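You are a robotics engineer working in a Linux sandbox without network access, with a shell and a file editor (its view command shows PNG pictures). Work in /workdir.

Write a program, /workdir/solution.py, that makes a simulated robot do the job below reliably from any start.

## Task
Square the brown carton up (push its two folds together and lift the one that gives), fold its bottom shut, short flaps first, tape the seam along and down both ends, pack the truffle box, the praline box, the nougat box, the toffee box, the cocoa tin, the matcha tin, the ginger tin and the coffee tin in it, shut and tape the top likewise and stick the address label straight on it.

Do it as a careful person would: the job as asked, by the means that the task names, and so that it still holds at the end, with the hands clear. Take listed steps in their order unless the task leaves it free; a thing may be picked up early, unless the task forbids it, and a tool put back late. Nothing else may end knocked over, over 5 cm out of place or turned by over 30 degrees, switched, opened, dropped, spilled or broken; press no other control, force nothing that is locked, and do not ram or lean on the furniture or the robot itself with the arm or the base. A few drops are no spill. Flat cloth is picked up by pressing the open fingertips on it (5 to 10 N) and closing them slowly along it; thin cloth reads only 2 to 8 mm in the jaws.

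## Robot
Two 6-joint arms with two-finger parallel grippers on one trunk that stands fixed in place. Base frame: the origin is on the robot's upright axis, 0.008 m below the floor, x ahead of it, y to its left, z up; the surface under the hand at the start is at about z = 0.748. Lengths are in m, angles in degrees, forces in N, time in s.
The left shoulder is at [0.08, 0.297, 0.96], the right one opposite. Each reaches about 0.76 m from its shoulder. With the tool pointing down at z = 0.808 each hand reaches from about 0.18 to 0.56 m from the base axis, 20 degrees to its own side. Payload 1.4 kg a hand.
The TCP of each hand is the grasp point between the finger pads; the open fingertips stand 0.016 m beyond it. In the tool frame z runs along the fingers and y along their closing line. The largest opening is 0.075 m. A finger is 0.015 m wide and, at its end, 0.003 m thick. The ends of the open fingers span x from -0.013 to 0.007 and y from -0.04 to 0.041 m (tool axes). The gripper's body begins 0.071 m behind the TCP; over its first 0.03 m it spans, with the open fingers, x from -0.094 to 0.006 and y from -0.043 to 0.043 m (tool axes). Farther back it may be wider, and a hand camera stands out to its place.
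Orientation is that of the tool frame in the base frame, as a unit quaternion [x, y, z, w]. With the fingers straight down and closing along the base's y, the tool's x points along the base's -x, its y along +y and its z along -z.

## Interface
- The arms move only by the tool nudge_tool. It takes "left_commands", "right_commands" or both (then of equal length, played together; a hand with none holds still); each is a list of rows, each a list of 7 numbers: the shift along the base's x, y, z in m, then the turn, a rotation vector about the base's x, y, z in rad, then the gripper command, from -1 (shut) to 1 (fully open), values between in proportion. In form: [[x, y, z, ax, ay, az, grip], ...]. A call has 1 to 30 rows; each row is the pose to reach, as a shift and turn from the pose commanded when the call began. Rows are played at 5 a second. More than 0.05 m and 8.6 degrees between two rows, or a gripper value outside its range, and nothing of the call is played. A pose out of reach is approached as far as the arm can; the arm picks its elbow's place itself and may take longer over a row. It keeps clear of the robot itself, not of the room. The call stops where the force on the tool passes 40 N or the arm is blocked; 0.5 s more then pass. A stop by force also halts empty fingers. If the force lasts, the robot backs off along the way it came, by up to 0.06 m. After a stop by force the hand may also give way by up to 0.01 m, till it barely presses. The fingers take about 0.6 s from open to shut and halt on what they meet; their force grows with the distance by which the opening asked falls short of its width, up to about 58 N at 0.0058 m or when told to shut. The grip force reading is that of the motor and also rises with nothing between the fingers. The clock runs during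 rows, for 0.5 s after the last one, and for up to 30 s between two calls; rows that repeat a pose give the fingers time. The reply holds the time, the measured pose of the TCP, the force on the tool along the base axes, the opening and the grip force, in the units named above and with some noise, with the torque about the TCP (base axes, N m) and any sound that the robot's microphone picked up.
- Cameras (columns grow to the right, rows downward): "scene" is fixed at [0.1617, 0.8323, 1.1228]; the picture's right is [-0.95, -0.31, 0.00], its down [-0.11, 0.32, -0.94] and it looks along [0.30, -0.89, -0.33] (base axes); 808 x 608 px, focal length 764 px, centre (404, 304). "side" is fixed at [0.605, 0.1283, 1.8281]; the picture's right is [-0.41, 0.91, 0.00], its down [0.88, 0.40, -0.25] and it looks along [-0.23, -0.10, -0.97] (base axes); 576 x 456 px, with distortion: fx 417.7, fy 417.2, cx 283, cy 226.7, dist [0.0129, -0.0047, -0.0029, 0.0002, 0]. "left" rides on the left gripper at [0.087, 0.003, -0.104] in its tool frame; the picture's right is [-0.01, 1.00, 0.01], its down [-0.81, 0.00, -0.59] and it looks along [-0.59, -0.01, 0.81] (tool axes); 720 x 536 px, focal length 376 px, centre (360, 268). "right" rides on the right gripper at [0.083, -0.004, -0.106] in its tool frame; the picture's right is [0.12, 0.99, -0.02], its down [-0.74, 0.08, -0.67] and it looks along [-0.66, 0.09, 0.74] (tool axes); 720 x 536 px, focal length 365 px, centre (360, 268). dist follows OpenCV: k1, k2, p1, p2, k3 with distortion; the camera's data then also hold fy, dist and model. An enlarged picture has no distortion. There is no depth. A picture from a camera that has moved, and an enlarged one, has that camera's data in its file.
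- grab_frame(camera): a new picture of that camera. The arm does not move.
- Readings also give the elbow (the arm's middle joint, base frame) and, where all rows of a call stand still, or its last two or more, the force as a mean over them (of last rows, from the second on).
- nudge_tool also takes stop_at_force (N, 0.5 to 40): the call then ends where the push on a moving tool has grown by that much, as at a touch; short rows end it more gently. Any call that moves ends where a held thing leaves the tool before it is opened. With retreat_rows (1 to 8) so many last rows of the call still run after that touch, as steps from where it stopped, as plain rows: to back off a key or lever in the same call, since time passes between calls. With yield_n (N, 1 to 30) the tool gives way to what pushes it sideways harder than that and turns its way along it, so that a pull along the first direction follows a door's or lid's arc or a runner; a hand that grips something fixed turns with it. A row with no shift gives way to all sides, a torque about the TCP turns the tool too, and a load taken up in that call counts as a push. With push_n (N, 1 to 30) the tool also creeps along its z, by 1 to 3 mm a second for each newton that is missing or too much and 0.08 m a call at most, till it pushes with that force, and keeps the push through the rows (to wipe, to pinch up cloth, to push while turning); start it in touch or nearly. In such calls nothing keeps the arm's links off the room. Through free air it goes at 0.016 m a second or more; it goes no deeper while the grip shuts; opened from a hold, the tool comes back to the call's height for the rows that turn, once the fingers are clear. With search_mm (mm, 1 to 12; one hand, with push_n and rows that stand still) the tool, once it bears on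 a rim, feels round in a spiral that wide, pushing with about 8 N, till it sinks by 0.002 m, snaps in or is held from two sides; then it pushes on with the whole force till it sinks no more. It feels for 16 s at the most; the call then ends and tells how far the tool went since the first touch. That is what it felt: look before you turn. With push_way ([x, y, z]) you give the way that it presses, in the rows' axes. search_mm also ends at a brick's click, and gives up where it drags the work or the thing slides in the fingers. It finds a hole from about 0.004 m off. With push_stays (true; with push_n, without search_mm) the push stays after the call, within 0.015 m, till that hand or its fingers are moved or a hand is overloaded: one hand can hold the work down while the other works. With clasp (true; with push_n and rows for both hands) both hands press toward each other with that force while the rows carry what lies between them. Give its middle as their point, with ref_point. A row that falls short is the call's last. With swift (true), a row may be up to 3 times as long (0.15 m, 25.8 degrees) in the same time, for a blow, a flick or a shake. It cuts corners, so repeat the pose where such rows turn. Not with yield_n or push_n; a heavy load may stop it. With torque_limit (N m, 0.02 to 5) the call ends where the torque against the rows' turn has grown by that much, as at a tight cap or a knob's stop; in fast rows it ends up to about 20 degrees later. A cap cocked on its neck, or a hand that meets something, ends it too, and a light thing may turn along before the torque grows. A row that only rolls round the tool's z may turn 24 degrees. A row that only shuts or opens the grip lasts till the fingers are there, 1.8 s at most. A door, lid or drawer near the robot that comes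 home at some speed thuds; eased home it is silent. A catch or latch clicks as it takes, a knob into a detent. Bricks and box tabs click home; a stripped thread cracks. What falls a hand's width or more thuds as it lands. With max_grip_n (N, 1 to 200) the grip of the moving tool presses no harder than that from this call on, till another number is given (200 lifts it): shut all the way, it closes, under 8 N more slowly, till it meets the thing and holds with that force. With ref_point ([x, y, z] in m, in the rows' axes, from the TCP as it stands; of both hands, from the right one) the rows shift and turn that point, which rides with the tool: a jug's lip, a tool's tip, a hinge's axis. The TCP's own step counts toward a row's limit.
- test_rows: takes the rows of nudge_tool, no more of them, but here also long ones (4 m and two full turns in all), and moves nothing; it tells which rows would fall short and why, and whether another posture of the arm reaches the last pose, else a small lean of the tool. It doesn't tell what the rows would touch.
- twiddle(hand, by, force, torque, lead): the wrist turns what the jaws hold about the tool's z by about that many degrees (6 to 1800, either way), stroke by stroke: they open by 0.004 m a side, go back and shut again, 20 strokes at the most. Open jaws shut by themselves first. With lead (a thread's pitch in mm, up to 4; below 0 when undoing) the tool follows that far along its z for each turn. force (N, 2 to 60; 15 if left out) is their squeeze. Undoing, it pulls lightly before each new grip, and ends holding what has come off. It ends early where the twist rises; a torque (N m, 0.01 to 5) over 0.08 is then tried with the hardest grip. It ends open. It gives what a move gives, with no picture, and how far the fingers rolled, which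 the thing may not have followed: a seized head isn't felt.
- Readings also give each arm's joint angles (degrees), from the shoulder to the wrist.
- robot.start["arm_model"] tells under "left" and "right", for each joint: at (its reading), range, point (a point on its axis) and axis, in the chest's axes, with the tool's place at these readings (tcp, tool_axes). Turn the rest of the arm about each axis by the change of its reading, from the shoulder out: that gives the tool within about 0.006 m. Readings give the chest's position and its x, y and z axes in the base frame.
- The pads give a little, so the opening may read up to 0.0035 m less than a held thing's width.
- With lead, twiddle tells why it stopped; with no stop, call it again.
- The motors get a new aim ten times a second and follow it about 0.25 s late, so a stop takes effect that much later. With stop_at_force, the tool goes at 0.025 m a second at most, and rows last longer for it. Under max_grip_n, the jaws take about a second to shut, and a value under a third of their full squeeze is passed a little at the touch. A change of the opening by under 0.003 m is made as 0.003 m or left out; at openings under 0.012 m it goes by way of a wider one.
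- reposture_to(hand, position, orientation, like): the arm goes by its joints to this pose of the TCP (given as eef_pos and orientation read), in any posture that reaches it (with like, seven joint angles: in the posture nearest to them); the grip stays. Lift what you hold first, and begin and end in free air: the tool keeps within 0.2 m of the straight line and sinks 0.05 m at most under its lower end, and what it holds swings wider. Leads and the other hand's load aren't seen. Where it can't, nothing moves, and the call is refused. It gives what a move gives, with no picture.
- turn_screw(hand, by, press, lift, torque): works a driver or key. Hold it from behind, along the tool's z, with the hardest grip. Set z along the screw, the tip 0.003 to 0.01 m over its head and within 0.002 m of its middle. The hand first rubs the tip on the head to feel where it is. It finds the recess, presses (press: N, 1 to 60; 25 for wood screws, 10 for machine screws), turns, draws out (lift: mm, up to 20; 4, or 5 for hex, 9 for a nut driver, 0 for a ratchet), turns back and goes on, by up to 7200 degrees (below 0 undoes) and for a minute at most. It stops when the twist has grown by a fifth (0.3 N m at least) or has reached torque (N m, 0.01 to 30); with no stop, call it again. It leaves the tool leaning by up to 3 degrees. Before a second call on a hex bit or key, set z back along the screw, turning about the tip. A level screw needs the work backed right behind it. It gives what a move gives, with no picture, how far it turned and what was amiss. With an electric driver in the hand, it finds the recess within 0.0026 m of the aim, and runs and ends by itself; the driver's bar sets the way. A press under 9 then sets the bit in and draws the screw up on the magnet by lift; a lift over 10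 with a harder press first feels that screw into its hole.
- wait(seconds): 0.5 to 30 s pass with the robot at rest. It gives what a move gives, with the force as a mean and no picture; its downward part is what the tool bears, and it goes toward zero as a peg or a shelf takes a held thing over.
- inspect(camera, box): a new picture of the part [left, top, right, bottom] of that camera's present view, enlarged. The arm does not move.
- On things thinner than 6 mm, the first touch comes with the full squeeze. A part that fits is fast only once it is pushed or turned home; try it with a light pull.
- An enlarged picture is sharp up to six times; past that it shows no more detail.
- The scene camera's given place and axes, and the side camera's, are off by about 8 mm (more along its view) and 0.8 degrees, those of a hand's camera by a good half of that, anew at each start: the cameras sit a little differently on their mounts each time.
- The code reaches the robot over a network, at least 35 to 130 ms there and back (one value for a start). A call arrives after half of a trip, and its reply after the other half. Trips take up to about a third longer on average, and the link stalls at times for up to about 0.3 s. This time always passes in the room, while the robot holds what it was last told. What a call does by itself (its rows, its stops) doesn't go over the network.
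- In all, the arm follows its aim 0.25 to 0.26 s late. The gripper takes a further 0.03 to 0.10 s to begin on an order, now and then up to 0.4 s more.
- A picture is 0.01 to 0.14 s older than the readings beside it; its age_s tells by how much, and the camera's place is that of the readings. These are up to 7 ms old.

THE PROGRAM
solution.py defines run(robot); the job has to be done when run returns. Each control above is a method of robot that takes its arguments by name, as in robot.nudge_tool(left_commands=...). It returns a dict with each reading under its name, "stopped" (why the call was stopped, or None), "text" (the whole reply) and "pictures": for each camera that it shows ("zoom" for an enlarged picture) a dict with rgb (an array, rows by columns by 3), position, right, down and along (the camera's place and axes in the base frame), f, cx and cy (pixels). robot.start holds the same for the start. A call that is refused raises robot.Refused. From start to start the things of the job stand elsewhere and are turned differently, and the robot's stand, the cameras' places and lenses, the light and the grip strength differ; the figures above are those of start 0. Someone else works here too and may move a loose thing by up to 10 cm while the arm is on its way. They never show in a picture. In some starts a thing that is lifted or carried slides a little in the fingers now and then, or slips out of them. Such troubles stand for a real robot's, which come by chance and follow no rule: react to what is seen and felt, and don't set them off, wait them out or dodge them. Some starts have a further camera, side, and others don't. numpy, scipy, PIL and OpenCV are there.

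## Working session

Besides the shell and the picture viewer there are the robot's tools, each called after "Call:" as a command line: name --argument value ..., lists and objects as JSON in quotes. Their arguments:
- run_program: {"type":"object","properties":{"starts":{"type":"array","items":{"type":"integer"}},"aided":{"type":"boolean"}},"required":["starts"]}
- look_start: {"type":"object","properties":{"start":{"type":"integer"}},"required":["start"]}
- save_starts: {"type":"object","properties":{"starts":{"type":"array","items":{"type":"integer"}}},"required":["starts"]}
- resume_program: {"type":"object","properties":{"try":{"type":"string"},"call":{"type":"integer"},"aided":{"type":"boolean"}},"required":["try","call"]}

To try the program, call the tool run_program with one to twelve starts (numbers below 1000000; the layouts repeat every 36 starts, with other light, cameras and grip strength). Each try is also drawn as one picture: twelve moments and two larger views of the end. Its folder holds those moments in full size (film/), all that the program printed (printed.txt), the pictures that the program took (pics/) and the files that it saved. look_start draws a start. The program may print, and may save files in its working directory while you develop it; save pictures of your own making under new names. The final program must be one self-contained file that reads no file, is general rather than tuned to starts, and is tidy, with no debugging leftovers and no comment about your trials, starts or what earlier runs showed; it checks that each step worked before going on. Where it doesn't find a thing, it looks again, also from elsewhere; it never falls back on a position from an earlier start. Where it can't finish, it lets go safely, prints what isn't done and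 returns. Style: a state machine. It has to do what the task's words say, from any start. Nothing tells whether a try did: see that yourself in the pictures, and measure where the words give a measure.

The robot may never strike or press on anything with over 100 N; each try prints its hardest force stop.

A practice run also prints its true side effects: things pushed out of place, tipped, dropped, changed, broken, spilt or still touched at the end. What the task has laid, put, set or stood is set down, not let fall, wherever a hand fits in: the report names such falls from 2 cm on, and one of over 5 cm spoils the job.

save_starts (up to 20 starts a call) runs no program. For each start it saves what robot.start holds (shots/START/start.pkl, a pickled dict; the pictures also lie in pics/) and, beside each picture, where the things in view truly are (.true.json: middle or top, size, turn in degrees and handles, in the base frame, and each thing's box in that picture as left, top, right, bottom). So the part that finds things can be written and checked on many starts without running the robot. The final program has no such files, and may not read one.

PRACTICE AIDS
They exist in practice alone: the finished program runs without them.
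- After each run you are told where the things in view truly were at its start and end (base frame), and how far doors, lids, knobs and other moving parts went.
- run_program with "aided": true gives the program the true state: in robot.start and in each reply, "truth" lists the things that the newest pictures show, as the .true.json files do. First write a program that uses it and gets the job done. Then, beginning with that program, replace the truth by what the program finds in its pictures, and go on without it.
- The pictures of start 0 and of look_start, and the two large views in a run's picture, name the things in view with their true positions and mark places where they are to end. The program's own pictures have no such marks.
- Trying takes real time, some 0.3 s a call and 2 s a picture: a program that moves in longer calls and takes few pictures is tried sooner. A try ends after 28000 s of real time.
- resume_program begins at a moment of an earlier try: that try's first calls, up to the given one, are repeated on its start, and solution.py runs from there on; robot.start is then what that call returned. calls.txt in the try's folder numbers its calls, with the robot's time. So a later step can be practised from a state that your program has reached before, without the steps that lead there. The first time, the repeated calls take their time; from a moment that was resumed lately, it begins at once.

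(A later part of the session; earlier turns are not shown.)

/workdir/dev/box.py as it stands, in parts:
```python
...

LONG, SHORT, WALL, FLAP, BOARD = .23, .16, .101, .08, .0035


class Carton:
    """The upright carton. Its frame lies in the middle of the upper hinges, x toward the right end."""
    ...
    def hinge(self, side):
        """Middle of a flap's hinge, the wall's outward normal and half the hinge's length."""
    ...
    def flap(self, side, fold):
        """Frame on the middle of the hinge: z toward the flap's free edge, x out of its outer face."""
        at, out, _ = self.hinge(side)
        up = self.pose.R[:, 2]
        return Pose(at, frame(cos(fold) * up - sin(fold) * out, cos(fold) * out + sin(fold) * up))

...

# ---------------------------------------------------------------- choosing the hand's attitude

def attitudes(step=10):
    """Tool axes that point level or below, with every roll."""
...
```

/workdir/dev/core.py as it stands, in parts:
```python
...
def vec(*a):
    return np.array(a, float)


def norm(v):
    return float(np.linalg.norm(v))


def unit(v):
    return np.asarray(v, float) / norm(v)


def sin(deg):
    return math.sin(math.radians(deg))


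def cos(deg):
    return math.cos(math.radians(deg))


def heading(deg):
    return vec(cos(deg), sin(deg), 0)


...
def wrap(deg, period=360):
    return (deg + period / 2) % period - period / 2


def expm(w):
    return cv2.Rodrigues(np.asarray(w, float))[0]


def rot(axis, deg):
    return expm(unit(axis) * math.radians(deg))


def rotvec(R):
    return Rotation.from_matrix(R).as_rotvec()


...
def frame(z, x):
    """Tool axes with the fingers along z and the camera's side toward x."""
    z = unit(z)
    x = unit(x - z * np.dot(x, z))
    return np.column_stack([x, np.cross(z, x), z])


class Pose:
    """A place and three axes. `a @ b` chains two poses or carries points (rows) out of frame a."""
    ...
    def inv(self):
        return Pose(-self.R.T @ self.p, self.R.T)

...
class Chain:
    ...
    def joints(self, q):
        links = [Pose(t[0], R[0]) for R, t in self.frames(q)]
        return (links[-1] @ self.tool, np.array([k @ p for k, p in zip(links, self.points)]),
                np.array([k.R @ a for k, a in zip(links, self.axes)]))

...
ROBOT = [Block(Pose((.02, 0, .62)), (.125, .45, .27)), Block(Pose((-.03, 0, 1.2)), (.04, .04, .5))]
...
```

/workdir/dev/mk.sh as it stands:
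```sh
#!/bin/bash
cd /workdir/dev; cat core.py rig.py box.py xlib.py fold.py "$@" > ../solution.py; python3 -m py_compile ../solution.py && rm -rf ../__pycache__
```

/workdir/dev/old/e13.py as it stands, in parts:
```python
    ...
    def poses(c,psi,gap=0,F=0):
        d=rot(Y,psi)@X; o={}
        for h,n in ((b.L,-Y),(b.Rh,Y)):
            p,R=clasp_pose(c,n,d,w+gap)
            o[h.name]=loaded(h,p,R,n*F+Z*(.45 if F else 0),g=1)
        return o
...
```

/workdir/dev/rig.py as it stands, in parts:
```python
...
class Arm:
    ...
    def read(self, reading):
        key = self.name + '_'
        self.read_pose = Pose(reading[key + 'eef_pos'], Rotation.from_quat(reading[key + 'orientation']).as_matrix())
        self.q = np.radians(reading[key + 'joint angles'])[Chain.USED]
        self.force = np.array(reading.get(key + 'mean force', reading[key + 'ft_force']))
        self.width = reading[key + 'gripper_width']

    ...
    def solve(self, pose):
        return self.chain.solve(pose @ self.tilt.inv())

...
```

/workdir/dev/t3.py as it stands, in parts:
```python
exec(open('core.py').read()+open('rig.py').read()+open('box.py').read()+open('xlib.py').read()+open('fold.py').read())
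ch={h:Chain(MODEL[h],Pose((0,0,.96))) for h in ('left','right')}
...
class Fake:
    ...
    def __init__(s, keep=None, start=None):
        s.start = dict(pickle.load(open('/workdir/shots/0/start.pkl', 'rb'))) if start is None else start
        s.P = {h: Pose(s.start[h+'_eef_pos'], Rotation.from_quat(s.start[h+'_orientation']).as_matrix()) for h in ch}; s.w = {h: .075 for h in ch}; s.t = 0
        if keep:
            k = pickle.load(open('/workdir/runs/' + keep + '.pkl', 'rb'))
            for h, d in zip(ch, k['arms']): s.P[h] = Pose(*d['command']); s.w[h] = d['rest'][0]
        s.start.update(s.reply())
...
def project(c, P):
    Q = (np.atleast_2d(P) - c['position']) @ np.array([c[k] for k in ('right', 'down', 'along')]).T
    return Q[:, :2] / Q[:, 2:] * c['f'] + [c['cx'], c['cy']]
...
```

View /tmp/g.png

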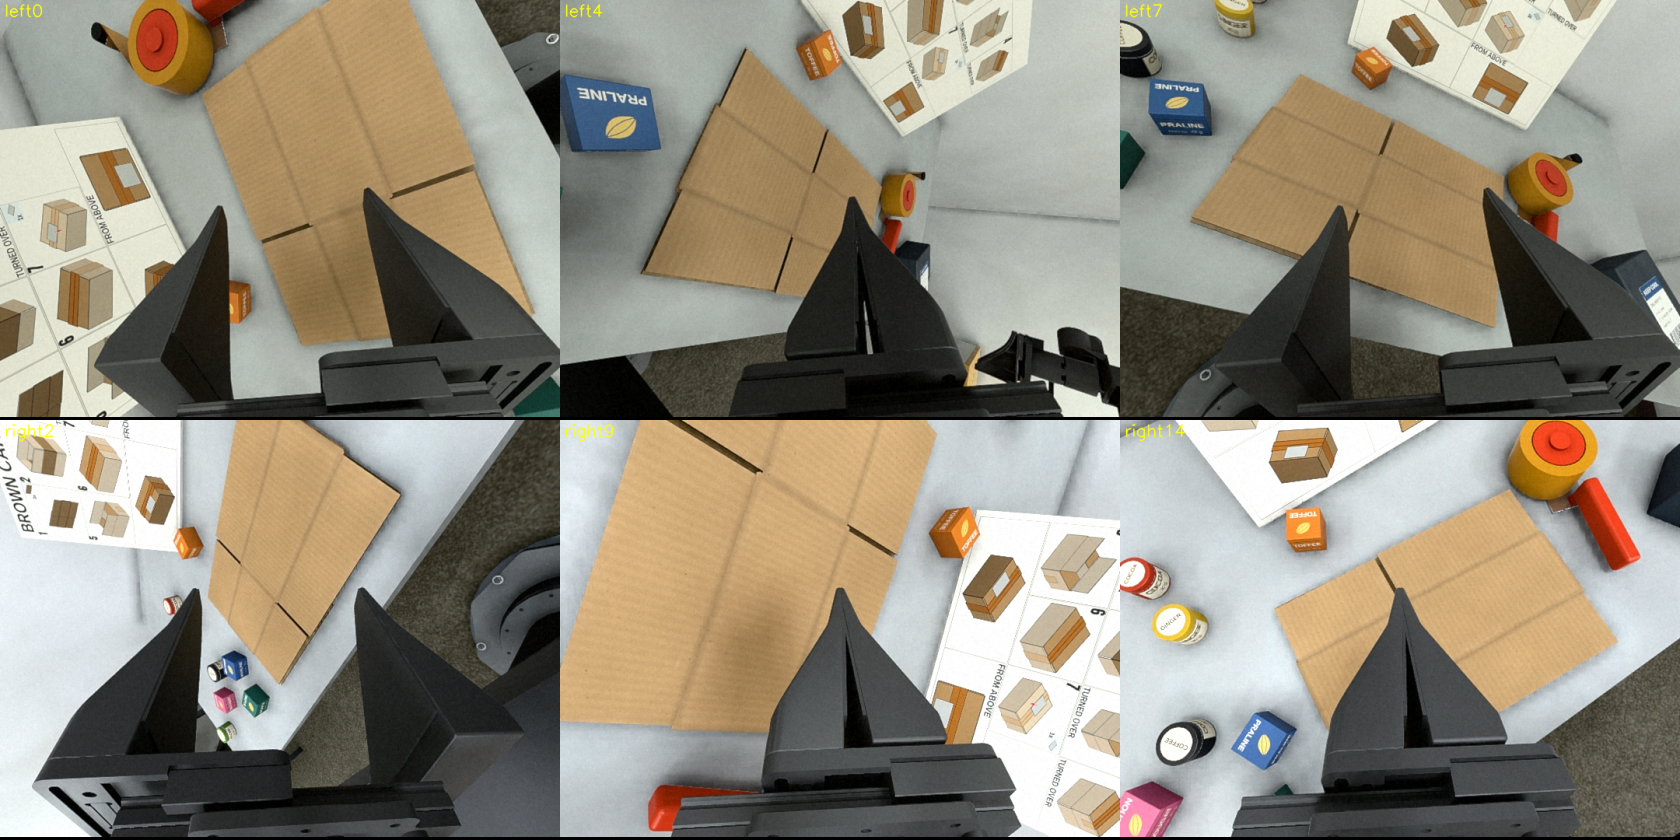

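```bash
cd /workdir/dev
cat > see.py <<'E'


# ---------------------------------------------------------------- pictures

def chroma(rgb):
    logs = np.log(rgb + 6)
    return np.stack([logs[..., 0] - logs[..., 1], logs[..., 2] - logs[..., 1]], -1)


class View:
    """A picture, balanced on its greys, and its camera (x right, y down, z along)."""

    def __init__(self, data, grey=None):
        rgb, self.f, self.centre = np.asarray(data['rgb']), data['f'], vec(data['cx'], data['cy']) - .5
        self.pose = Pose(data['position'], frame(data['along'], vec(*data['right'])))
        if data.get('dist') is not None:
            K, plain = (np.array([[self.f, 0, self.centre[0]], [0, fy, self.centre[1]], [0, 0, 1]]) for fy in (data['fy'], self.f))
            rgb = cv2.undistort(rgb, K, np.array(data['dist']), None, plain)
        rgb = cv2.GaussianBlur(rgb.astype(np.float32), (0, 0), .7)
        self.size = vec(*rgb.shape[1::-1])
        few = rgb[::6, ::6].reshape(-1, 3)
        few = few[(few.max(1) < 250) & (few.max(1) > .5 * np.percentile(few.max(1), 85))]
        tints, self.grey = chroma(few), np.zeros(2) if grey is None else grey
        for width in (.25, .12, .06, .04) if grey is None else (.06, .04):
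            near = np.linalg.norm(tints - self.grey, axis=1) < width
            if near.sum() > 150:
                self.grey = np.median(tints[near], 0)
        self.white = np.median(few[near, 1]) if near.sum() > 150 else 170.
        self.rgb = rgb * np.exp([-self.grey[0], 0, -self.grey[1]]).astype(np.float32)
        self.hue, self.strength, self.light = cv2.split(cv2.cvtColor(self.rgb / self.white, cv2.COLOR_RGB2HSV))
        self.pivot, self.doubt = self.pose.p, vec(.008, .008, .008, .015, .015, .015)
        self.masks = {}

    def project(self, points, pose=None):
        pose = pose or self.pose
        q = (points - pose.p) @ pose.R
        return q[..., :2] / np.maximum(q[..., 2:], .02) * self.f + self.centre

    def rays(self, pixels, pose=None):
        flat_rays = (pixels - self.centre) / self.f
        return np.concatenate([flat_rays, np.ones_like(flat_rays[..., :1])], -1) @ (pose or self.pose).R.T

    def shows(self, pixels, border=0):
        return ((pixels >= border) & (pixels <= self.size - 1 - border)).all(-1)

    def moved(self, change):
        """The camera shifted, and turned about its pivot."""
        turn = expm(change[3:])
        return Pose(self.pivot + change[:3] + turn @ (self.pose.p - self.pivot), turn @ self.pose.R)

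    def mask(self, colour):
        """1 where the picture has this colour, -1 where it has another, 0 where it is too dark to tell."""
        if colour not in self.masks:
            hue, spread, weakest, strongest = colour
            alike = np.minimum((spread - np.abs(wrap(self.hue - hue))) / 4, np.minimum(self.strength - weakest, strongest - self.strength) / .08)
            self.masks[colour] = np.clip(alike, -1, 1) * np.clip((self.light - .2) / .15, np.where(alike > 0, .3, 0), 1).astype(np.float32)
        return self.masks[colour]


def sample(image, pixels):
    flat_pixels = pixels.reshape(len(pixels), -1, 2).astype(np.float32)
    return cv2.remap(image, flat_pixels, None, cv2.INTER_LINEAR).reshape(pixels.shape[:-1] + image.shape[2:])


# ---------------------------------------------------------------- fitting shapes to pictures

class Solid:
    """A prism: a convex outline (anticlockwise in the pose's xy) between two heights."""

    def __init__(self, pose, outline, low, high, colour, fluted=False):
        self.n, self.colour, self.fluted = len(outline), colour, fluted
        self.corners = pose @ np.column_stack([np.tile(outline, (2, 1)), np.repeat([low, high], self.n)])

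    def faces(self):
        """Outward normals and offsets of the sides, then of the bottom and the top."""
        low, up = self.corners[:self.n], unit(self.corners[self.n] - self.corners[0])
        normals = np.cross(np.roll(low, -1, 0) - low, up)
        normals = np.vstack([normals / np.linalg.norm(normals, axis=1)[:, None], -up, up])
        return normals, (normals * np.vstack([low, low[0], self.corners[self.n]])).sum(1)

    def rim(self, eye):
        """Pairs of corners between a face that the eye sees and one that it doesn't."""
        normals, offsets = self.faces()
        seen, n = normals @ eye > offsets, self.n
        pairs = [(i, i + n) for i in range(n) if seen[i] != seen[i - 1]]
        return pairs + [(i + k * n, (i + 1) % n + k * n) for k in (0, 1) for i in range(n) if seen[i] != seen[n + k]]

    def met(self, eye, rays):
        """How far along each ray it is met (infinite for a miss)."""
        normals, offsets = self.faces()
        slope = rays @ normals.T
        t = (offsets - normals @ eye) / np.where(np.abs(slope) < 1e-9, 1e-9, slope)
        enter, leave = np.where(slope < 0, t, 0).max(1), np.where(slope < 0, np.inf, t).min(1)
        return np.where(enter < leave, enter, np.inf)


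def oblong(x0, x1, y0, y1):
    return np.array([(x0, y0), (x1, y0), (x1, y1), (x0, y1)])


def disc(x, y, radius, n=20):
    return np.array([(x + radius * cos(a), y + radius * sin(a)) for a in np.arange(n) * 360 / n])


def marks(solids, view, pose, step):
    """Points on the outlines and fluted edges that a camera sees: weights of all corners, pixels, normals, kinds."""
    corners, first, weights, tangents, owners = np.vstack([s.corners for s in solids]), 0, [], [], []
    for k, solid in enumerate(solids):
        lines = [((i,), (j,), False) for i, j in solid.rim(pose.p)] if solid.colour else []
        if solid.fluted and (pose.p - solid.corners[4]) @ unit(solid.corners[4] - solid.corners[0]) > .2 * norm(pose.p - solid.corners[4]):
            lines.append(((4, 5), (6, 7), True))
        for a, b, fluted in lines:
            ends = np.zeros((2, len(corners)))
            ends[0, first + np.array(a)], ends[1, first + np.array(b)] = 1 / len(a), 1 / len(b)
            p, q = ends @ corners
            n = int(np.clip(norm(q - p) * view.f / norm((p + q) / 2 - pose.p) / step + .5, 0, 40))
            share = ((np.arange(n) + .5) / max(n, 1))[:, None]
            weights.append(ends[0] * (1 - share) + ends[1] * share)
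            tangents += [unit(q - p)] * n
            owners += [(k, fluted)] * n
        first += len(solid.corners)
    if not owners:
        return None
    weights, (owners, fluted) = np.vstack(weights), np.array(owners).T
    points = weights @ corners
    pixels = view.project(points, pose)
    along = view.project(points + np.array(tangents) * .001, pose) - pixels
    normals = along[:, ::-1] * (1, -1) / (np.linalg.norm(along, axis=1)[:, None] + 1e-9)
    middles = view.project(np.array([s.corners.mean(0) for s in solids])[owners] * .02 + points * .98, pose)
    normals *= np.where(((pixels - middles) * normals).sum(1) < 0, -1, 1)[:, None]
    depth = (points - pose.p) @ pose.R[:, 2]
    keep = view.shows(pixels, 3) & (depth > .04)
    straight, beside = view.rays(pixels, pose), view.rays(pixels + normals * 1.2, pose)
    for solid in solids:
        keep &= solid.met(pose.p, straight) > depth - .003
        alike = np.array([s.colour == solid.colour for s in solids])[owners]
        keep &= np.isinf(solid.met(pose.p, beside)) | ~alike | (fluted > 0)
    return weights[keep], pixels[keep], normals[keep], owners[keep], fluted[keep] > 0, depth[keep]


def offsets_seen(solids, view, pixels, normals, owners, fluted, depth, reach):
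    """How far along each normal the picture has that edge, and how plainly (0 to 1)."""
    span = int(np.clip(reach / 2, 3, 8))
    steps = np.arange(-reach - span - 1, reach + span + 2)
    lines = pixels[:, None] + normals[:, None] * steps[:, None]
    response = np.zeros(lines.shape[:2], np.float32)
    kernel = np.sign(np.arange(span, -span - 1, -1.))[None] / (2 * span)
    for colour in {solids[k].colour for k in owners[~fluted]}:
        mine = np.array([solids[k].colour == colour for k in owners]) & ~fluted
        response[mine] = cv2.filter2D(sample(view.mask(colour), lines[mine]), -1, kernel) * 2 - 1
    if fluted.any():
        scale = view.f / depth[fluted, None, None, None]
        band = lines[fluted][:, :, None] + normals[fluted][:, None, None, ::-1] * (1, -1) * np.linspace(-.006, .006, 13)[:, None] * scale
        light = sample(view.light, band)
        ripple = np.abs(np.diff(light, axis=2)).mean(2) / (light.mean(2) + .1) * (sample(view.mask(BROWN), band).mean(2) > -.2)
        response[fluted] = np.tanh(cv2.GaussianBlur(ripple, (0, 1), 1.5) * 6) * 1.3 - .3
    i = (response - .3 * (steps / reach) ** 2 - 9 * (np.abs(steps) > reach)).argmax(1)
    rows = np.arange(len(i))
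    near = np.clip(i[:, None] + np.arange(-2, 3), 1, len(steps) - 2)
    slope = np.linalg.norm(np.diff(sample(view.rgb, lines), axis=1), axis=2)
    peak = np.where(fluted[:, None], response[rows[:, None], near], (slope[:, 1:] + slope[:, :-1])[rows[:, None], near - 1])
    peak = (peak - peak.min(1)[:, None]) ** 2 + 1e-9
    return (steps[near] * peak).sum(1) / peak.sum(1), np.clip(response[rows, i] * 1.5, 0, 1)


class Fit:
    """Adjusts a shape's numbers, and each camera within its doubt, until the shape's edges lie on the pictures'."""

    def __init__(self, shape, guess, doubt, views, reaches=(40, 28, 18, 12, 8, 5, 4, 3), step=9):
        n = len(guess)
        start, doubt = np.r_[guess, np.zeros(6 * len(views))], np.concatenate([doubt] + [v.doubt for v in views])
        x = start.copy()
        for reach in reaches:
            solids = shape(x[:n])
            corners = np.vstack([s.corners for s in solids])
            moves = [(np.vstack([s.corners for s in shape(x[:n] + np.eye(n)[i] * doubt[i] * .01)]) - corners) * 100 for i in range(n)]
            J, miss, trust, self.found = [np.zeros((0, len(x)))], [[]], [[]], []
            for k, view in enumerate(views):
                own = slice(n + 6 * k, n + 6 * k + 6)
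                pose = view.moved(x[own])
                seen = marks(solids, view, pose, step)
                if seen is None or not len(seen[1]):
                    continue
                weights, pixels, normals = seen[:3]
                offset, plain = offsets_seen(solids, view, *seen[1:], reach)
                points, rows = weights @ corners, np.zeros((len(pixels), len(x)))
                shifted = [view.project(points + weights @ move * .01, pose) for move in moves]
                shifted += [view.project(points, view.moved(x[own] + np.eye(6)[i] * view.doubt[i] * .01)) for i in range(6)]
                rows[:, np.r_[:n, own]] = (((np.array(shifted) - pixels) * normals).sum(2) * 100).T
                J, miss, trust = J + [rows], miss + [offset], trust + [plain]
                self.found.append((view, pixels, normals, offset, plain))
            J, miss, trust = np.vstack(J), np.concatenate(miss), np.concatenate(trust)
            step_taken = np.zeros(len(x))
            for width in reach * np.array([1, .6, .4, .3, .25, .25]):
                weight = trust / (1 + ((miss - J @ step_taken) / width) ** 2) ** 2 / (1 + width) ** 2 / 3
                self.information = (J.T * weight) @ J + np.eye(len(x))
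                step_taken = np.linalg.solve(self.information, (J.T * weight) @ miss + (start - x) / doubt)
            x += step_taken * doubt
        agree = trust * (np.abs(miss - J @ step_taken) < 1.5)
        self.x, self.count, self.share = x[:n], float(agree.sum()), float(agree.sum() / max(len(agree), 1))
        self.error = np.sqrt(np.diag(np.linalg.inv(self.information)))[:n] * doubt[:n]
        self.poses = [view.moved(x[n + 6 * k:n + 6 * k + 6]) for k, view in enumerate(views)]


BROWN = (35, 12, .22, .72)
E
cat >> box.py <<'E'

    def solids(self, legs=True, slots=None):
        slots = slots or SLOTS
        solids = []
        for side, fold in self.folds.items():
            half, short = self.hinge(side)[2], side in ('left', 'right')
            wall, height, cut = self.flap(side, 0), WALL - 2 * BOARD * short, slots[short]
            solids += [Solid(wall, oblong(0, BOARD, -half, half), -height, 0, BROWN),
                       Solid(self.flap(side, fold), oblong(0, BOARD, cut - half, half - cut), 0, FLAP, BROWN, True)]
            if legs:
                solids.append(Solid(wall @ Pose((0, 0, -height), rot(X, 180)), oblong(0, BOARD, cut - half, half - cut), 0, FLAP, BROWN, True))
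        return solids


SLOTS = (.001, .0043)
E
sed -i "s/+open('box.py').read()/+open('see.py').read()+open('box.py').read()/" t3.py; sed -i 's/rig.py box.py/rig.py see.py box.py/' mk.sh
cat >> t3.py <<'E'
def load(run):
    d = '/workdir/runs/' + run + '/'; out = []
    for c in pickle.load(open(d + 'log.pkl', 'rb')):
        if c['name']: out.append(dict(c, rgb=np.array(Image.open(d + c['name'] + '.png').convert('RGB'))))
    return out
def hand_view(c, doubt=(.008, .06)):
    v = View(c); v.name = c['name']
    if c['cam'] in ch:
        a = c['arms'][c['cam'] == 'right']; v.tool = Pose(a['p'], a['R']); v.q = a['q']; v.pivot = a['p']; v.doubt = np.repeat(doubt, 3)
    return v
def show(fit, cols=3, w=560, which=None, path='/tmp/g.png'):
    ims = []
    for k, (v, px, nm, off, pl) in enumerate(sum([f.found for f in fit], []) if isinstance(fit, list) else fit.found):
        if which is not None and k not in which: continue
        im = np.clip(v.rgb[:, :, ::-1], 0, 255).astype(np.uint8); s = w / im.shape[1]; im = cv2.resize(im, None, fx=s, fy=s, interpolation=cv2.INTER_AREA)
        for p, o, t in zip((px + .5) * s - .5, off, pl):
            cv2.circle(im, tuple(np.round(p * 8).astype(int).tolist()), 9, (0, 255, 0) if t > .4 and abs(o) < 1.5 else (0, 0, 255) if t > .4 else (255, 0, 0), -1, cv2.LINE_AA, 3)
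        cv2.putText(im, getattr(v, 'name', ''), (3, 14), 0, .5, (0, 255, 255), 1); ims.append(im)
    h = max(i.shape[0] for i in ims); ims = [np.pad(i, ((0, h - i.shape[0]), (0, 0), (0, 0))) for i in ims]
    ims += [ims[0] * 0] * (-len(ims) % cols)
    cv2.imwrite(path, np.vstack([np.hstack(ims[i:i + cols]) for i in range(0, len(ims), cols)]))
def lying(x, y, z, yaw, corner):
    """Carton lying on its front wall, whose middle is at x, y; z is the table; yaw toward the right end."""
    R = np.column_stack([heading(yaw), Z, np.cross(heading(yaw), Z)])
    return Carton(Pose(vec(x, y, z + BOARD) + R @ (heading(corner) * SHORT / 2 + Z * WALL / 2), R), WALL, corner)
E
./q <<'E'
from t3 import *
L=load('045_start6'); t=L[0]['truth']['brown carton']; print(t)
C=lying(*t['centre'][:2],t['centre'][2]-BOARD/2,t['yaw'],2)
fits=[];t0=time.time()
for c in L[:42:5]:
    v=hand_view(c); f=Fit(lambda x:C.solids(),[0],[1],[v]); fits.append(f)
    E=v.tool.inv()@f.poses[0]@v.pose.inv()@v.tool
    print(c['name'],round(f.share,2),int(f.count),np.round(E.p*1e3,1),np.round(np.degrees(rotvec(E.R)),1),v.grey,v.white)
print(time.time()-t0); show(fits)
E
```

```text
Traceback (most recent call last):
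  File "<stdin>", line 1, in <module>
  File "/workdir/dev/t3.py", line 1, in <module>
    exec(open('core.py').read()+open('rig.py').read()+open('see.py').read()+open('box.py').read()+open('xlib.py').read()+open('fold.py').read())
    ~~~~^^^^^^^^^^^^^^^^^^^^^^^^^^^^^^^^^^^^^^^^^^^^^^^^^^^^^^^^^^^^^^^^^^^^^^^^^^^^^^^^^^^^^^^^^^^^^^^^^^^^^^^^^^^^^^^^^^^^^^^^^^^^^^^^^^^^^^^^
  File "<string>", line 765
    def solids(self, legs=True, slots=None):
IndentationError: unexpected indent
```

View /tmp/g.png

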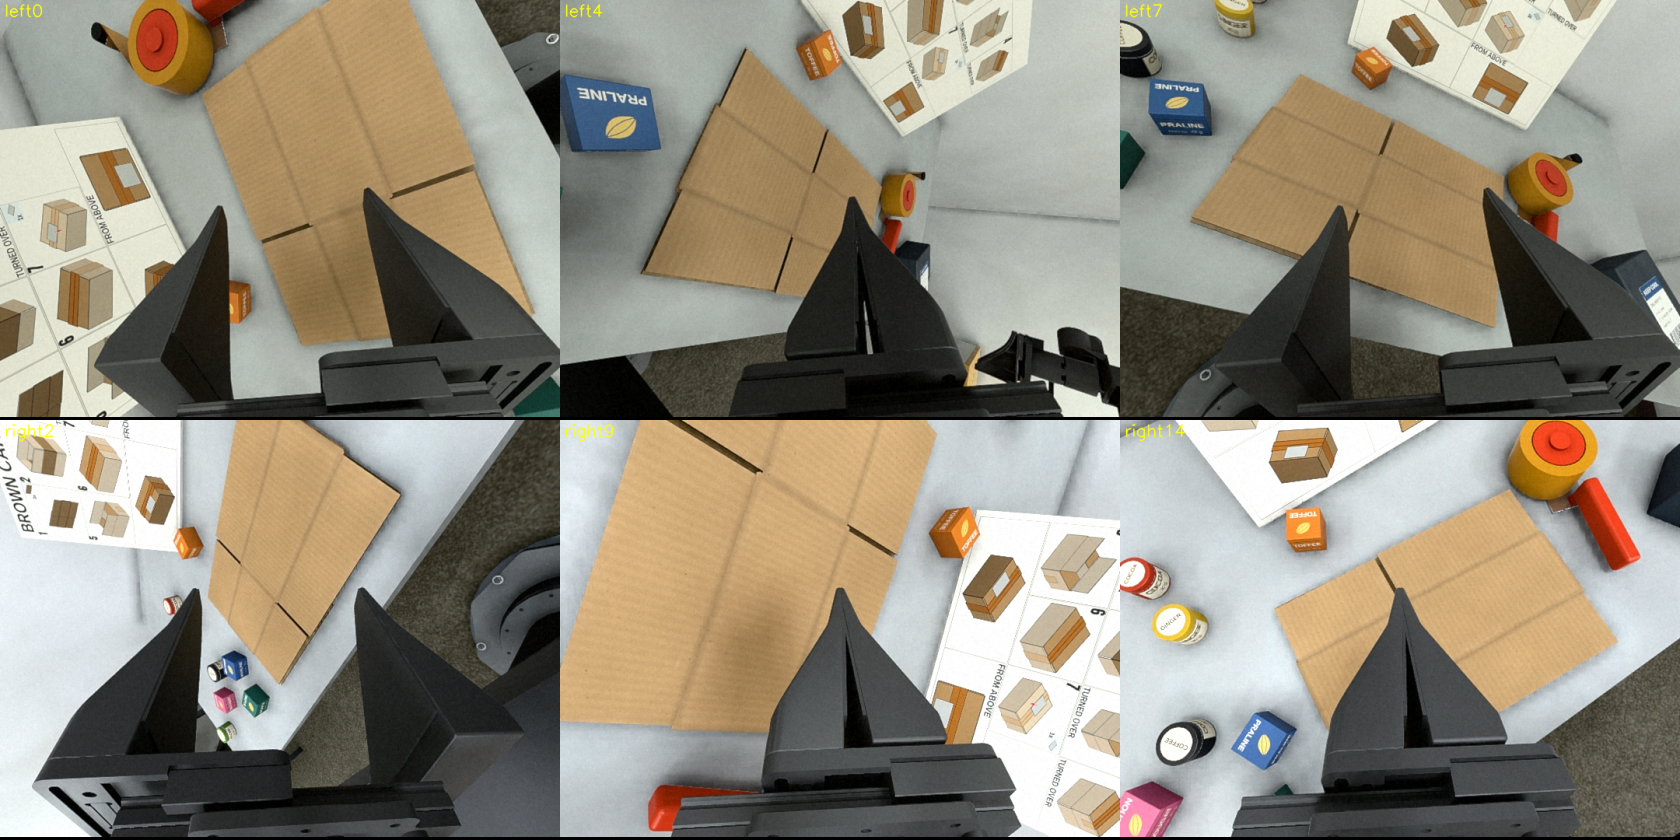

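```bash
cd /workdir/dev; python3 - <<'E'
s=open('box.py').read()
i=s.index("\n    def solids"); tail=s[i:]; s=s[:i]
j=s.index("\n\n# ---------------------------------------------------------------- choosing")
body=tail[:tail.index("\n\nSLOTS")]
s=s[:j]+body+s[j:]
s=s.replace(".08, .0035\n",".08, .0035\nSLOTS = (.001, .0043)\n",1)
open('box.py','w').write(s)
E
cat > t4.py <<'E'
from t3 import *
L=load('045_start6'); t=L[0]['truth']['brown carton']
C=lying(*t['centre'][:2],t['centre'][2]-BOARD/2,t['yaw'],2)
fits=[];t0=time.time()
for c in L[:42:7]:
    v=hand_view(c); f=Fit(lambda x:C.solids(),[0],[1],[v]); fits.append(f)
    E=v.tool.inv()@f.poses[0]@v.pose.inv()@v.tool
    print(c['name'],round(f.share,2),int(f.count),np.round(E.p*1e3,1),np.round(np.degrees(rotvec(E.R)),1),v.grey,v.white)
print(time.time()-t0); show(fits,w=500)
E
python3 t4.py
```

```text
Traceback (most recent call last):
  File "/workdir/dev/t4.py", line 2, in <module>
    L=load('045_start6'); t=L[0]['truth']['brown carton']
                            ~~~~~~~~~~~~~^^^^^^^^^^^^^^^^
KeyError: 'brown carton'
```

```bash
cd /workdir/dev; sed -i "s/t=L\[0\]\['truth'\]\['brown carton'\]/t=[c['truth']['brown carton'] for c in L if 'brown carton' in c['truth']][0]/" t4.py; python3 t4.py
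```

```text
left0 0.79 96 [-10.8   1.7  15.4] [-1.6 -2.1  4.2] [-0.0379 -0.0443] 174.62611
left7 0.67 91 [3.5 1.6 9.8] [-0.2  1.8  7.3] [-0.0379 -0.0434] 170.52367
left14 0.45 72 [-4.2 -3.8  5.5] [-2.4 -0.6  6.5] [-0.0324 -0.0438] 174.47856
right0 0.81 102 [ 0.5  5.8 12.6] [-1.9  0.3  0.4] [-0.0396  0.0129] 215.13972
right7 0.54 93 [-7.7 -5.2  4.6] [2.9 1.  3. ] [-0.0368  0.0153] 200.1286
right14 0.74 93 [-3.6  6.4  9.2] [-0.6  0.8  0.3] [-0.0379  0.013 ] 213.90666
0.4927098751068115
```

View /tmp/g.png

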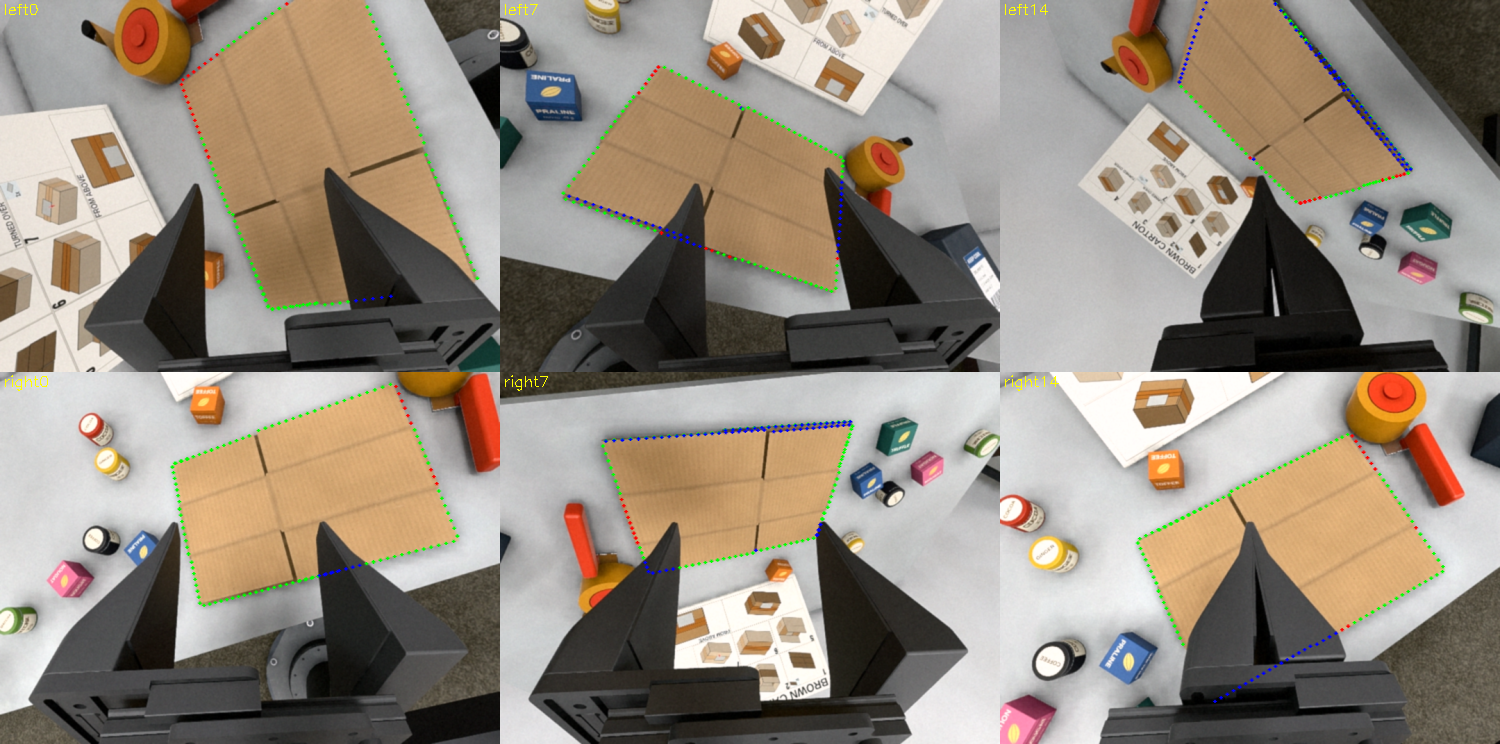

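```bash
cd /workdir/dev; cat > t4.py <<'E'
from t3 import *
def sol(C,d):
    out=[]
    for side,fold in C.folds.items():
        half,short=C.hinge(side)[2],side in('left','right')
        wall,h,cut=C.flap(side,0),WALL-2*BOARD*short,d[short]
        ext=d[2]*short; fl=FLAP+d[3+short]
        out+=[Solid(wall,oblong(0,BOARD,-half-ext,half+ext),-h,0,BROWN),Solid(wall,oblong(0,BOARD,cut-half,half-cut),0,fl,BROWN),
              Solid(wall@Pose((0,0,-h),rot(X,180)),oblong(0,BOARD,cut-half,half-cut),0,fl,BROWN)]
    return out
for run in ('045_start6','045_start0'):
    L=[c for c in load(run) if c['cam'] in ch]; t=[c['truth']['brown carton'] for c in L if 'brown carton' in c['truth']][0]
    mk=lambda cor: lying(*t['centre'][:2],t['centre'][2]-BOARD/2,t['yaw'],cor)
    V=[hand_view(c,(.012,.08)) for c in L]
    f=Fit(lambda x:sol(mk(x[5]),x),[.003,.0043,0,0,0,2],[.003,.003,.002,.003,.003,.3],V)
    print(f.x,f.error,f.share)
    print([round(float((pl*(abs(o)<1.5)).mean()),2) for _,_,_,o,pl in f.found])
    print([round(float(np.sqrt((pl*(abs(o)<1.5)*o*o).sum()/(pl*(abs(o)<1.5)).sum())),2) for _,_,_,o,pl in f.found])
    pickle.dump([(c['cam'],v.q,(v.tool.p,v.tool.R),(v.pose.p,v.pose.R),(p.p,p.R),float((k[4]*(abs(k[3])<1.5)).mean())) for c,v,p,k in zip(L,V,f.poses,f.found)],open(f'/tmp/{run}.pkl','wb'))
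E
python3 t4.py
```

```text
Traceback (most recent call last):
  File "/workdir/dev/t4.py", line 15, in <module>
    f=Fit(lambda x:sol(mk(x[5]),x),[.003,.0043,0,0,0,2],[.003,.003,.002,.003,.003,.3],V)
  File "<string>", line 678, in __init__
  File "/workdir/dev/t4.py", line 15, in <lambda>
    f=Fit(lambda x:sol(mk(x[5]),x),[.003,.0043,0,0,0,2],[.003,.003,.002,.003,.003,.3],V)
                   ~~~^^^^^^^^^^^^
  File "/workdir/dev/t4.py", line 8, in sol
    out+=[Solid(wall,oblong(0,BOARD,-half-ext,half+ext),-h,0,BROWN),Solid(wall,oblong(0,BOARD,cut-half,half-cut),0,fl,BROWN),
                                                                               ~~~~~~^^^^^^^^^^^^^^^^^^^^^^^^^^^
  File "<string>", line 602, in oblong
ValueError: setting an array element with a sequence. The requested array has an inhomogeneous shape after 2 dimensions. The detected shape was (4, 2) + inhomogeneous part.
```

```bash
cd /workdir/dev; sed -i "s/side in('left','right')/int(side in('left','right'))/" t4.py; python3 t4.py
```

```text
[ 0.0014 -0.0001  0.0042  0.0028  0.0026  2.3477] [0.0007 0.0007 0.0007 0.0005 0.0005 0.1886] 0.847040706079982
[0.89, 0.84, 0.81, 0.9, 0.76, 0.93, 0.96, 0.77, 0.89, 0.84, 0.94, 0.92, 0.77, 0.72, 0.91, 0.91, 0.95, 0.83, 0.79, 0.93, 0.91, 0.91, 0.84, 1.0, 0.9, 0.67, 0.89, 0.78, 0.89, 0.86, 0.77, 0.87, 0.88, 0.78, 0.75, 0.78, 0.83, 0.84, 0.87, 0.78, 0.85, 0.9]
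[0.29, 0.39, 0.42, 0.43, 0.44, 0.44, 0.35, 0.43, 0.32, 0.24, 0.32, 0.4, 0.38, 0.33, 0.27, 0.5, 0.34, 0.45, 0.35, 0.36, 0.44, 0.3, 0.25, 0.32, 0.33, 0.42, 0.32, 0.32, 0.36, 0.34, 0.26, 0.39, 0.39, 0.44, 0.37, 0.3, 0.33, 0.19, 0.51, 0.47, 0.4, 0.32]
[ 0.0043  0.0043 -0.0002 -0.     -0.0002  2.0477] [0.0003 0.0003 0.0004 0.0003 0.0005 0.2223] 0.8607398570838118
[0.98, 0.83, 0.81, 0.83, 0.93, 0.75, 0.67, 0.79, 0.94, 0.88, 0.86, 0.94, 0.96, 0.92, 0.99, 0.87, 0.87, 0.75, 0.96, 0.9, 0.85, 0.88, 0.64, 0.84]
[0.39, 0.47, 0.46, 0.34, 0.46, 0.31, 0.39, 0.39, 0.48, 0.44, 0.27, 0.38, 0.4, 0.53, 0.29, 0.4, 0.4, 0.32, 0.38, 0.5, 0.35, 0.36, 0.24, 0.43]
```

```bash
cd /workdir/dev; sed -i 's/^SLOTS = (.001, .0043)/SLOTS = (.0043, .0043)/' box.py; sed -i 's/\[.003,.0043,0,0,0,2\],\[.003,.003,.002,.003,.003,.3\]/[.0043,.0043,0,0,0,2],[1e-5]*6/' t4.py; python3 t4.py | grep -v '^\[0\.[0-9][0-9]*, '; cat > t5.py <<'E'
from t3 import *
from scipy.optimize import least_squares
def tw(x): return Pose(x[:3],expm(x[3:]))
def gravity(c,q):
    T,P,A=c.joints(q); m=[(2,(P[1]+P[2])/2,1.4),(3,(P[2]+P[3])/2,1.0),(5,P[4],.8),(6,T@vec(-.03,0,-.1),.7)]
    return np.array([sum(np.dot(A[j],np.cross(p-P[j],-Z*w*9.81)) for n,p,w in m if j<n) for j in range(6)])
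for run in ('045_start6','045_start0'):
  D=pickle.load(open(f'/tmp/{run}.pkl','rb'))
  for h in ch:
    d=[k for k in D if k[0]==h]
    if len(d)<10: continue
    Q=np.array([ch[h].solve(Pose(*k[2]))[0] for k in d]); G=np.array([gravity(ch[h],q) for q in Q]); dQ=np.sign(np.diff(Q,axis=0,prepend=Q[:1]))
    for name,use in (('tool',''),('off','o'),('off+flex','of'),('off+sign','os'),('off+gain','og'),('off+back','ob'),('all','ofgb')):
        def res(x,raw=False):
            r=[]
            for k,q,g,s in zip(d,Q,G,dQ):
                M=Pose(*k[2]).inv()@Pose(*k[3])
                dq=x[12:18]*('o' in use)+x[18:24]*g*('f' in use)+x[24:30]*np.tanh(g*10)*('s' in use)+x[30:36]*(q-Q.mean(0))*('g' in use)+x[36:42]*s*('b' in use)
                T=tw(x[:6]*[1,1,1,0,0,1])@ch[h].pose(q+dq)@tw(x[6:12]); S=Pose(*k[4])@M.inv()
                r.append(np.r_[(T.p-S.p)*1e3,np.degrees(rotvec(T.R@S.R.T))])
            if raw: return np.array(r)
            return np.r_[(np.array(r)*[1,1,1,3,3,3]).ravel(),x[:6]/[.001,.001,.002,1,1,.005],x[6:]*10]
        x=least_squares(res,np.zeros(42),loss='soft_l1').x; r=res(x,True)
        print(run,h,name,'rms',np.round(np.sqrt((r**2).mean(0)),2))
        if name in('off','all','off+flex'): print('    world',np.round(x[:3]*1e3,1),round(np.degrees(x[5]),1),'tool',np.round(x[6:9]*1e3,1),np.round(np.degrees(x[9:12]),1),'off',np.round(np.degrees(x[12:18]),1),'flex',np.round(np.degrees(x[18:24]),2),'gain',np.round(x[30:36],3),'back',np.round(np.degrees(x[36:42]),2))
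E
python3 t5.py
```

```text
[ 0.0043  0.0043 -0.      0.     -0.      2.    ] [0. 0. 0. 0. 0. 0.] 0.8521345782799585
[ 0.0043  0.0043 -0.      0.     -0.      2.    ] [0. 0. 0. 0. 0. 0.] 0.8612506830417758
045_start6 left tool rms [1.99 3.19 4.29 2.73 1.64 0.83]
045_start6 left off rms [2.1  1.38 2.2  0.22 0.38 0.26]
    world [ 0.5 -1.3 -0.2] -1.2 tool [-1.7 -1.8  8.6] [-0.4  0.2  2.5] off [-0.3  0.4  0.   1.6  2.5 -2.5] flex [0. 0. 0. 0. 0. 0.] gain [0. 0. 0. 0. 0. 0.] back [0. 0. 0. 0. 0. 0.]
045_start6 left off+flex rms [1.92 1.42 2.12 0.21 0.36 0.26]
    world [ 0.5 -1.2  0.3] -1.2 tool [-1.7 -1.7  8.3] [-0.4  0.2  2.5] off [-0.2  0.6 -1.2  1.6  2.6 -2.5] flex [-0.   -0.01  0.23 -0.14 -0.18  0.17] gain [0. 0. 0. 0. 0. 0.] back [0. 0. 0. 0. 0. 0.]
045_start6 left off+sign rms [1.99 1.38 2.23 0.21 0.39 0.26]
045_start6 left off+gain rms [1.95 1.35 2.29 0.21 0.37 0.26]
045_start6 left off+back rms [1.77 1.09 2.06 0.24 0.41 0.24]
045_start6 left all rms [1.6  1.26 1.95 0.2  0.38 0.19]
    world [ 0.5 -1.9 -0.6] -1.2 tool [-1.5 -1.4  7.9] [-0.4  0.3  2.5] off [-0.4  1.7 -2.4  2.3  2.6 -2.5] flex [-0.   -0.19  0.48 -0.92  2.    1.6 ] gain [ 0.002  0.019 -0.005 -0.014  0.013  0.002] back [-0.18  0.05 -0.09 -0.12 -0.07 -0.18]
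045_start6 right tool rms [1.71 2.82 3.3  1.99 1.49 0.5 ]
045_start6 right off rms [1.33 1.64 1.59 0.23 0.41 0.25]
    world [ 0.6  1.  -1.6] 0.8 tool [-6.8  2.   5.1] [ 0.4 -0.3  1.1] off [-1.   0.6 -0.4  2.1  1.3  1.1] flex [0. 0. 0. 0. 0. 0.] gain [0. 0. 0. 0. 0. 0.] back [0. 0. 0. 0. 0. 0.]
045_start6 right off+flex rms [1.28 1.73 1.51 0.25 0.29 0.25]
    world [ 0.6  0.5 -0.5] 0.5 tool [-6.8  2.   6.7] [ 0.4 -0.2  1.1] off [-0.7  0.9 -0.4  1.7  1.3  1.1] flex [-0.   -0.01 -0.06  0.61  0.07  1.1 ] gain [0. 0. 0. 0. 0. 0.] back [0. 0. 0. 0. 0. 0.]
045_start6 right off+sign rms [1.37 1.67 1.57 0.2  0.3  0.26]
045_start6 right off+gain rms [1.23 1.66 1.45 0.23 0.32 0.27]
045_start6 right off+back rms [1.21 1.67 1.58 0.23 0.39 0.17]
045_start6 right all rms [1.02 1.55 1.45 0.21 0.27 0.21]
    world [ 0.5  0.8 -0.8] 0.6 tool [-6.1  2.   5.2] [ 0.4 -0.1  1.1] off [-0.8  2.4 -0.3  1.1  1.3  1.1] flex [ 0.   -0.23 -0.06  1.11  2.66  2.14] gain [-0.002  0.02  -0.005  0.007  0.02   0.001] back [-0.1   0.04  0.05  0.02 -0.01  0.01]
045_start0 left tool rms [1.87 1.8  3.57 1.81 1.6  0.4 ]
045_start0 left off rms [1.38 0.86 1.35 0.29 0.33 0.26]
    world [-0.6  2.2 -0. ] 1.5 tool [ 3.8  0.6 -0.5] [-0.1  0.4  0.4] off [ 1.8  0.1  0.2 -2.6 -0.4 -0.4] flex [0. 0. 0. 0. 0. 0.] gain [0. 0. 0. 0. 0. 0.] back [0. 0. 0. 0. 0. 0.]
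045_start0 left off+flex rms [1.09 0.82 1.02 0.19 0.35 0.23]
    world [-0.6  1.5 -0.3] 1.3 tool [ 3.9  1.  -1.4] [-0.1  0.4  0.3] off [ 1.7 -0.5 -2.6 -2.4 -0.4 -0.3] flex [-0.    0.08  0.54 -0.22  0.08 -0.08] gain [0. 0. 0. 0. 0. 0.] back [0. 0. 0. 0. 0. 0.]
045_start0 left off+sign rms [1.4  0.81 1.39 0.22 0.3  0.25]
045_start0 left off+gain rms [1.35 0.95 1.29 0.2  0.3  0.27]
045_start0 left off+back rms [1.24 0.95 1.41 0.27 0.32 0.22]
045_start0 left all rms [1.11 1.   0.9  0.13 0.3  0.19]
    world [-0.7  0.6 -1.3] 1.2 tool [ 4.4  1.  -2.6] [-0.1  0.5  0.3] off [ 1.6  1.2 -4.2 -2.1 -0.5 -0.3] flex [-0.   -0.26  0.86 -0.7   1.86 -0.73] gain [ 0.     0.038 -0.009 -0.014  0.009 -0.001] back [-0.04  0.02  0.03 -0.01  0.1  -0.  ]
```

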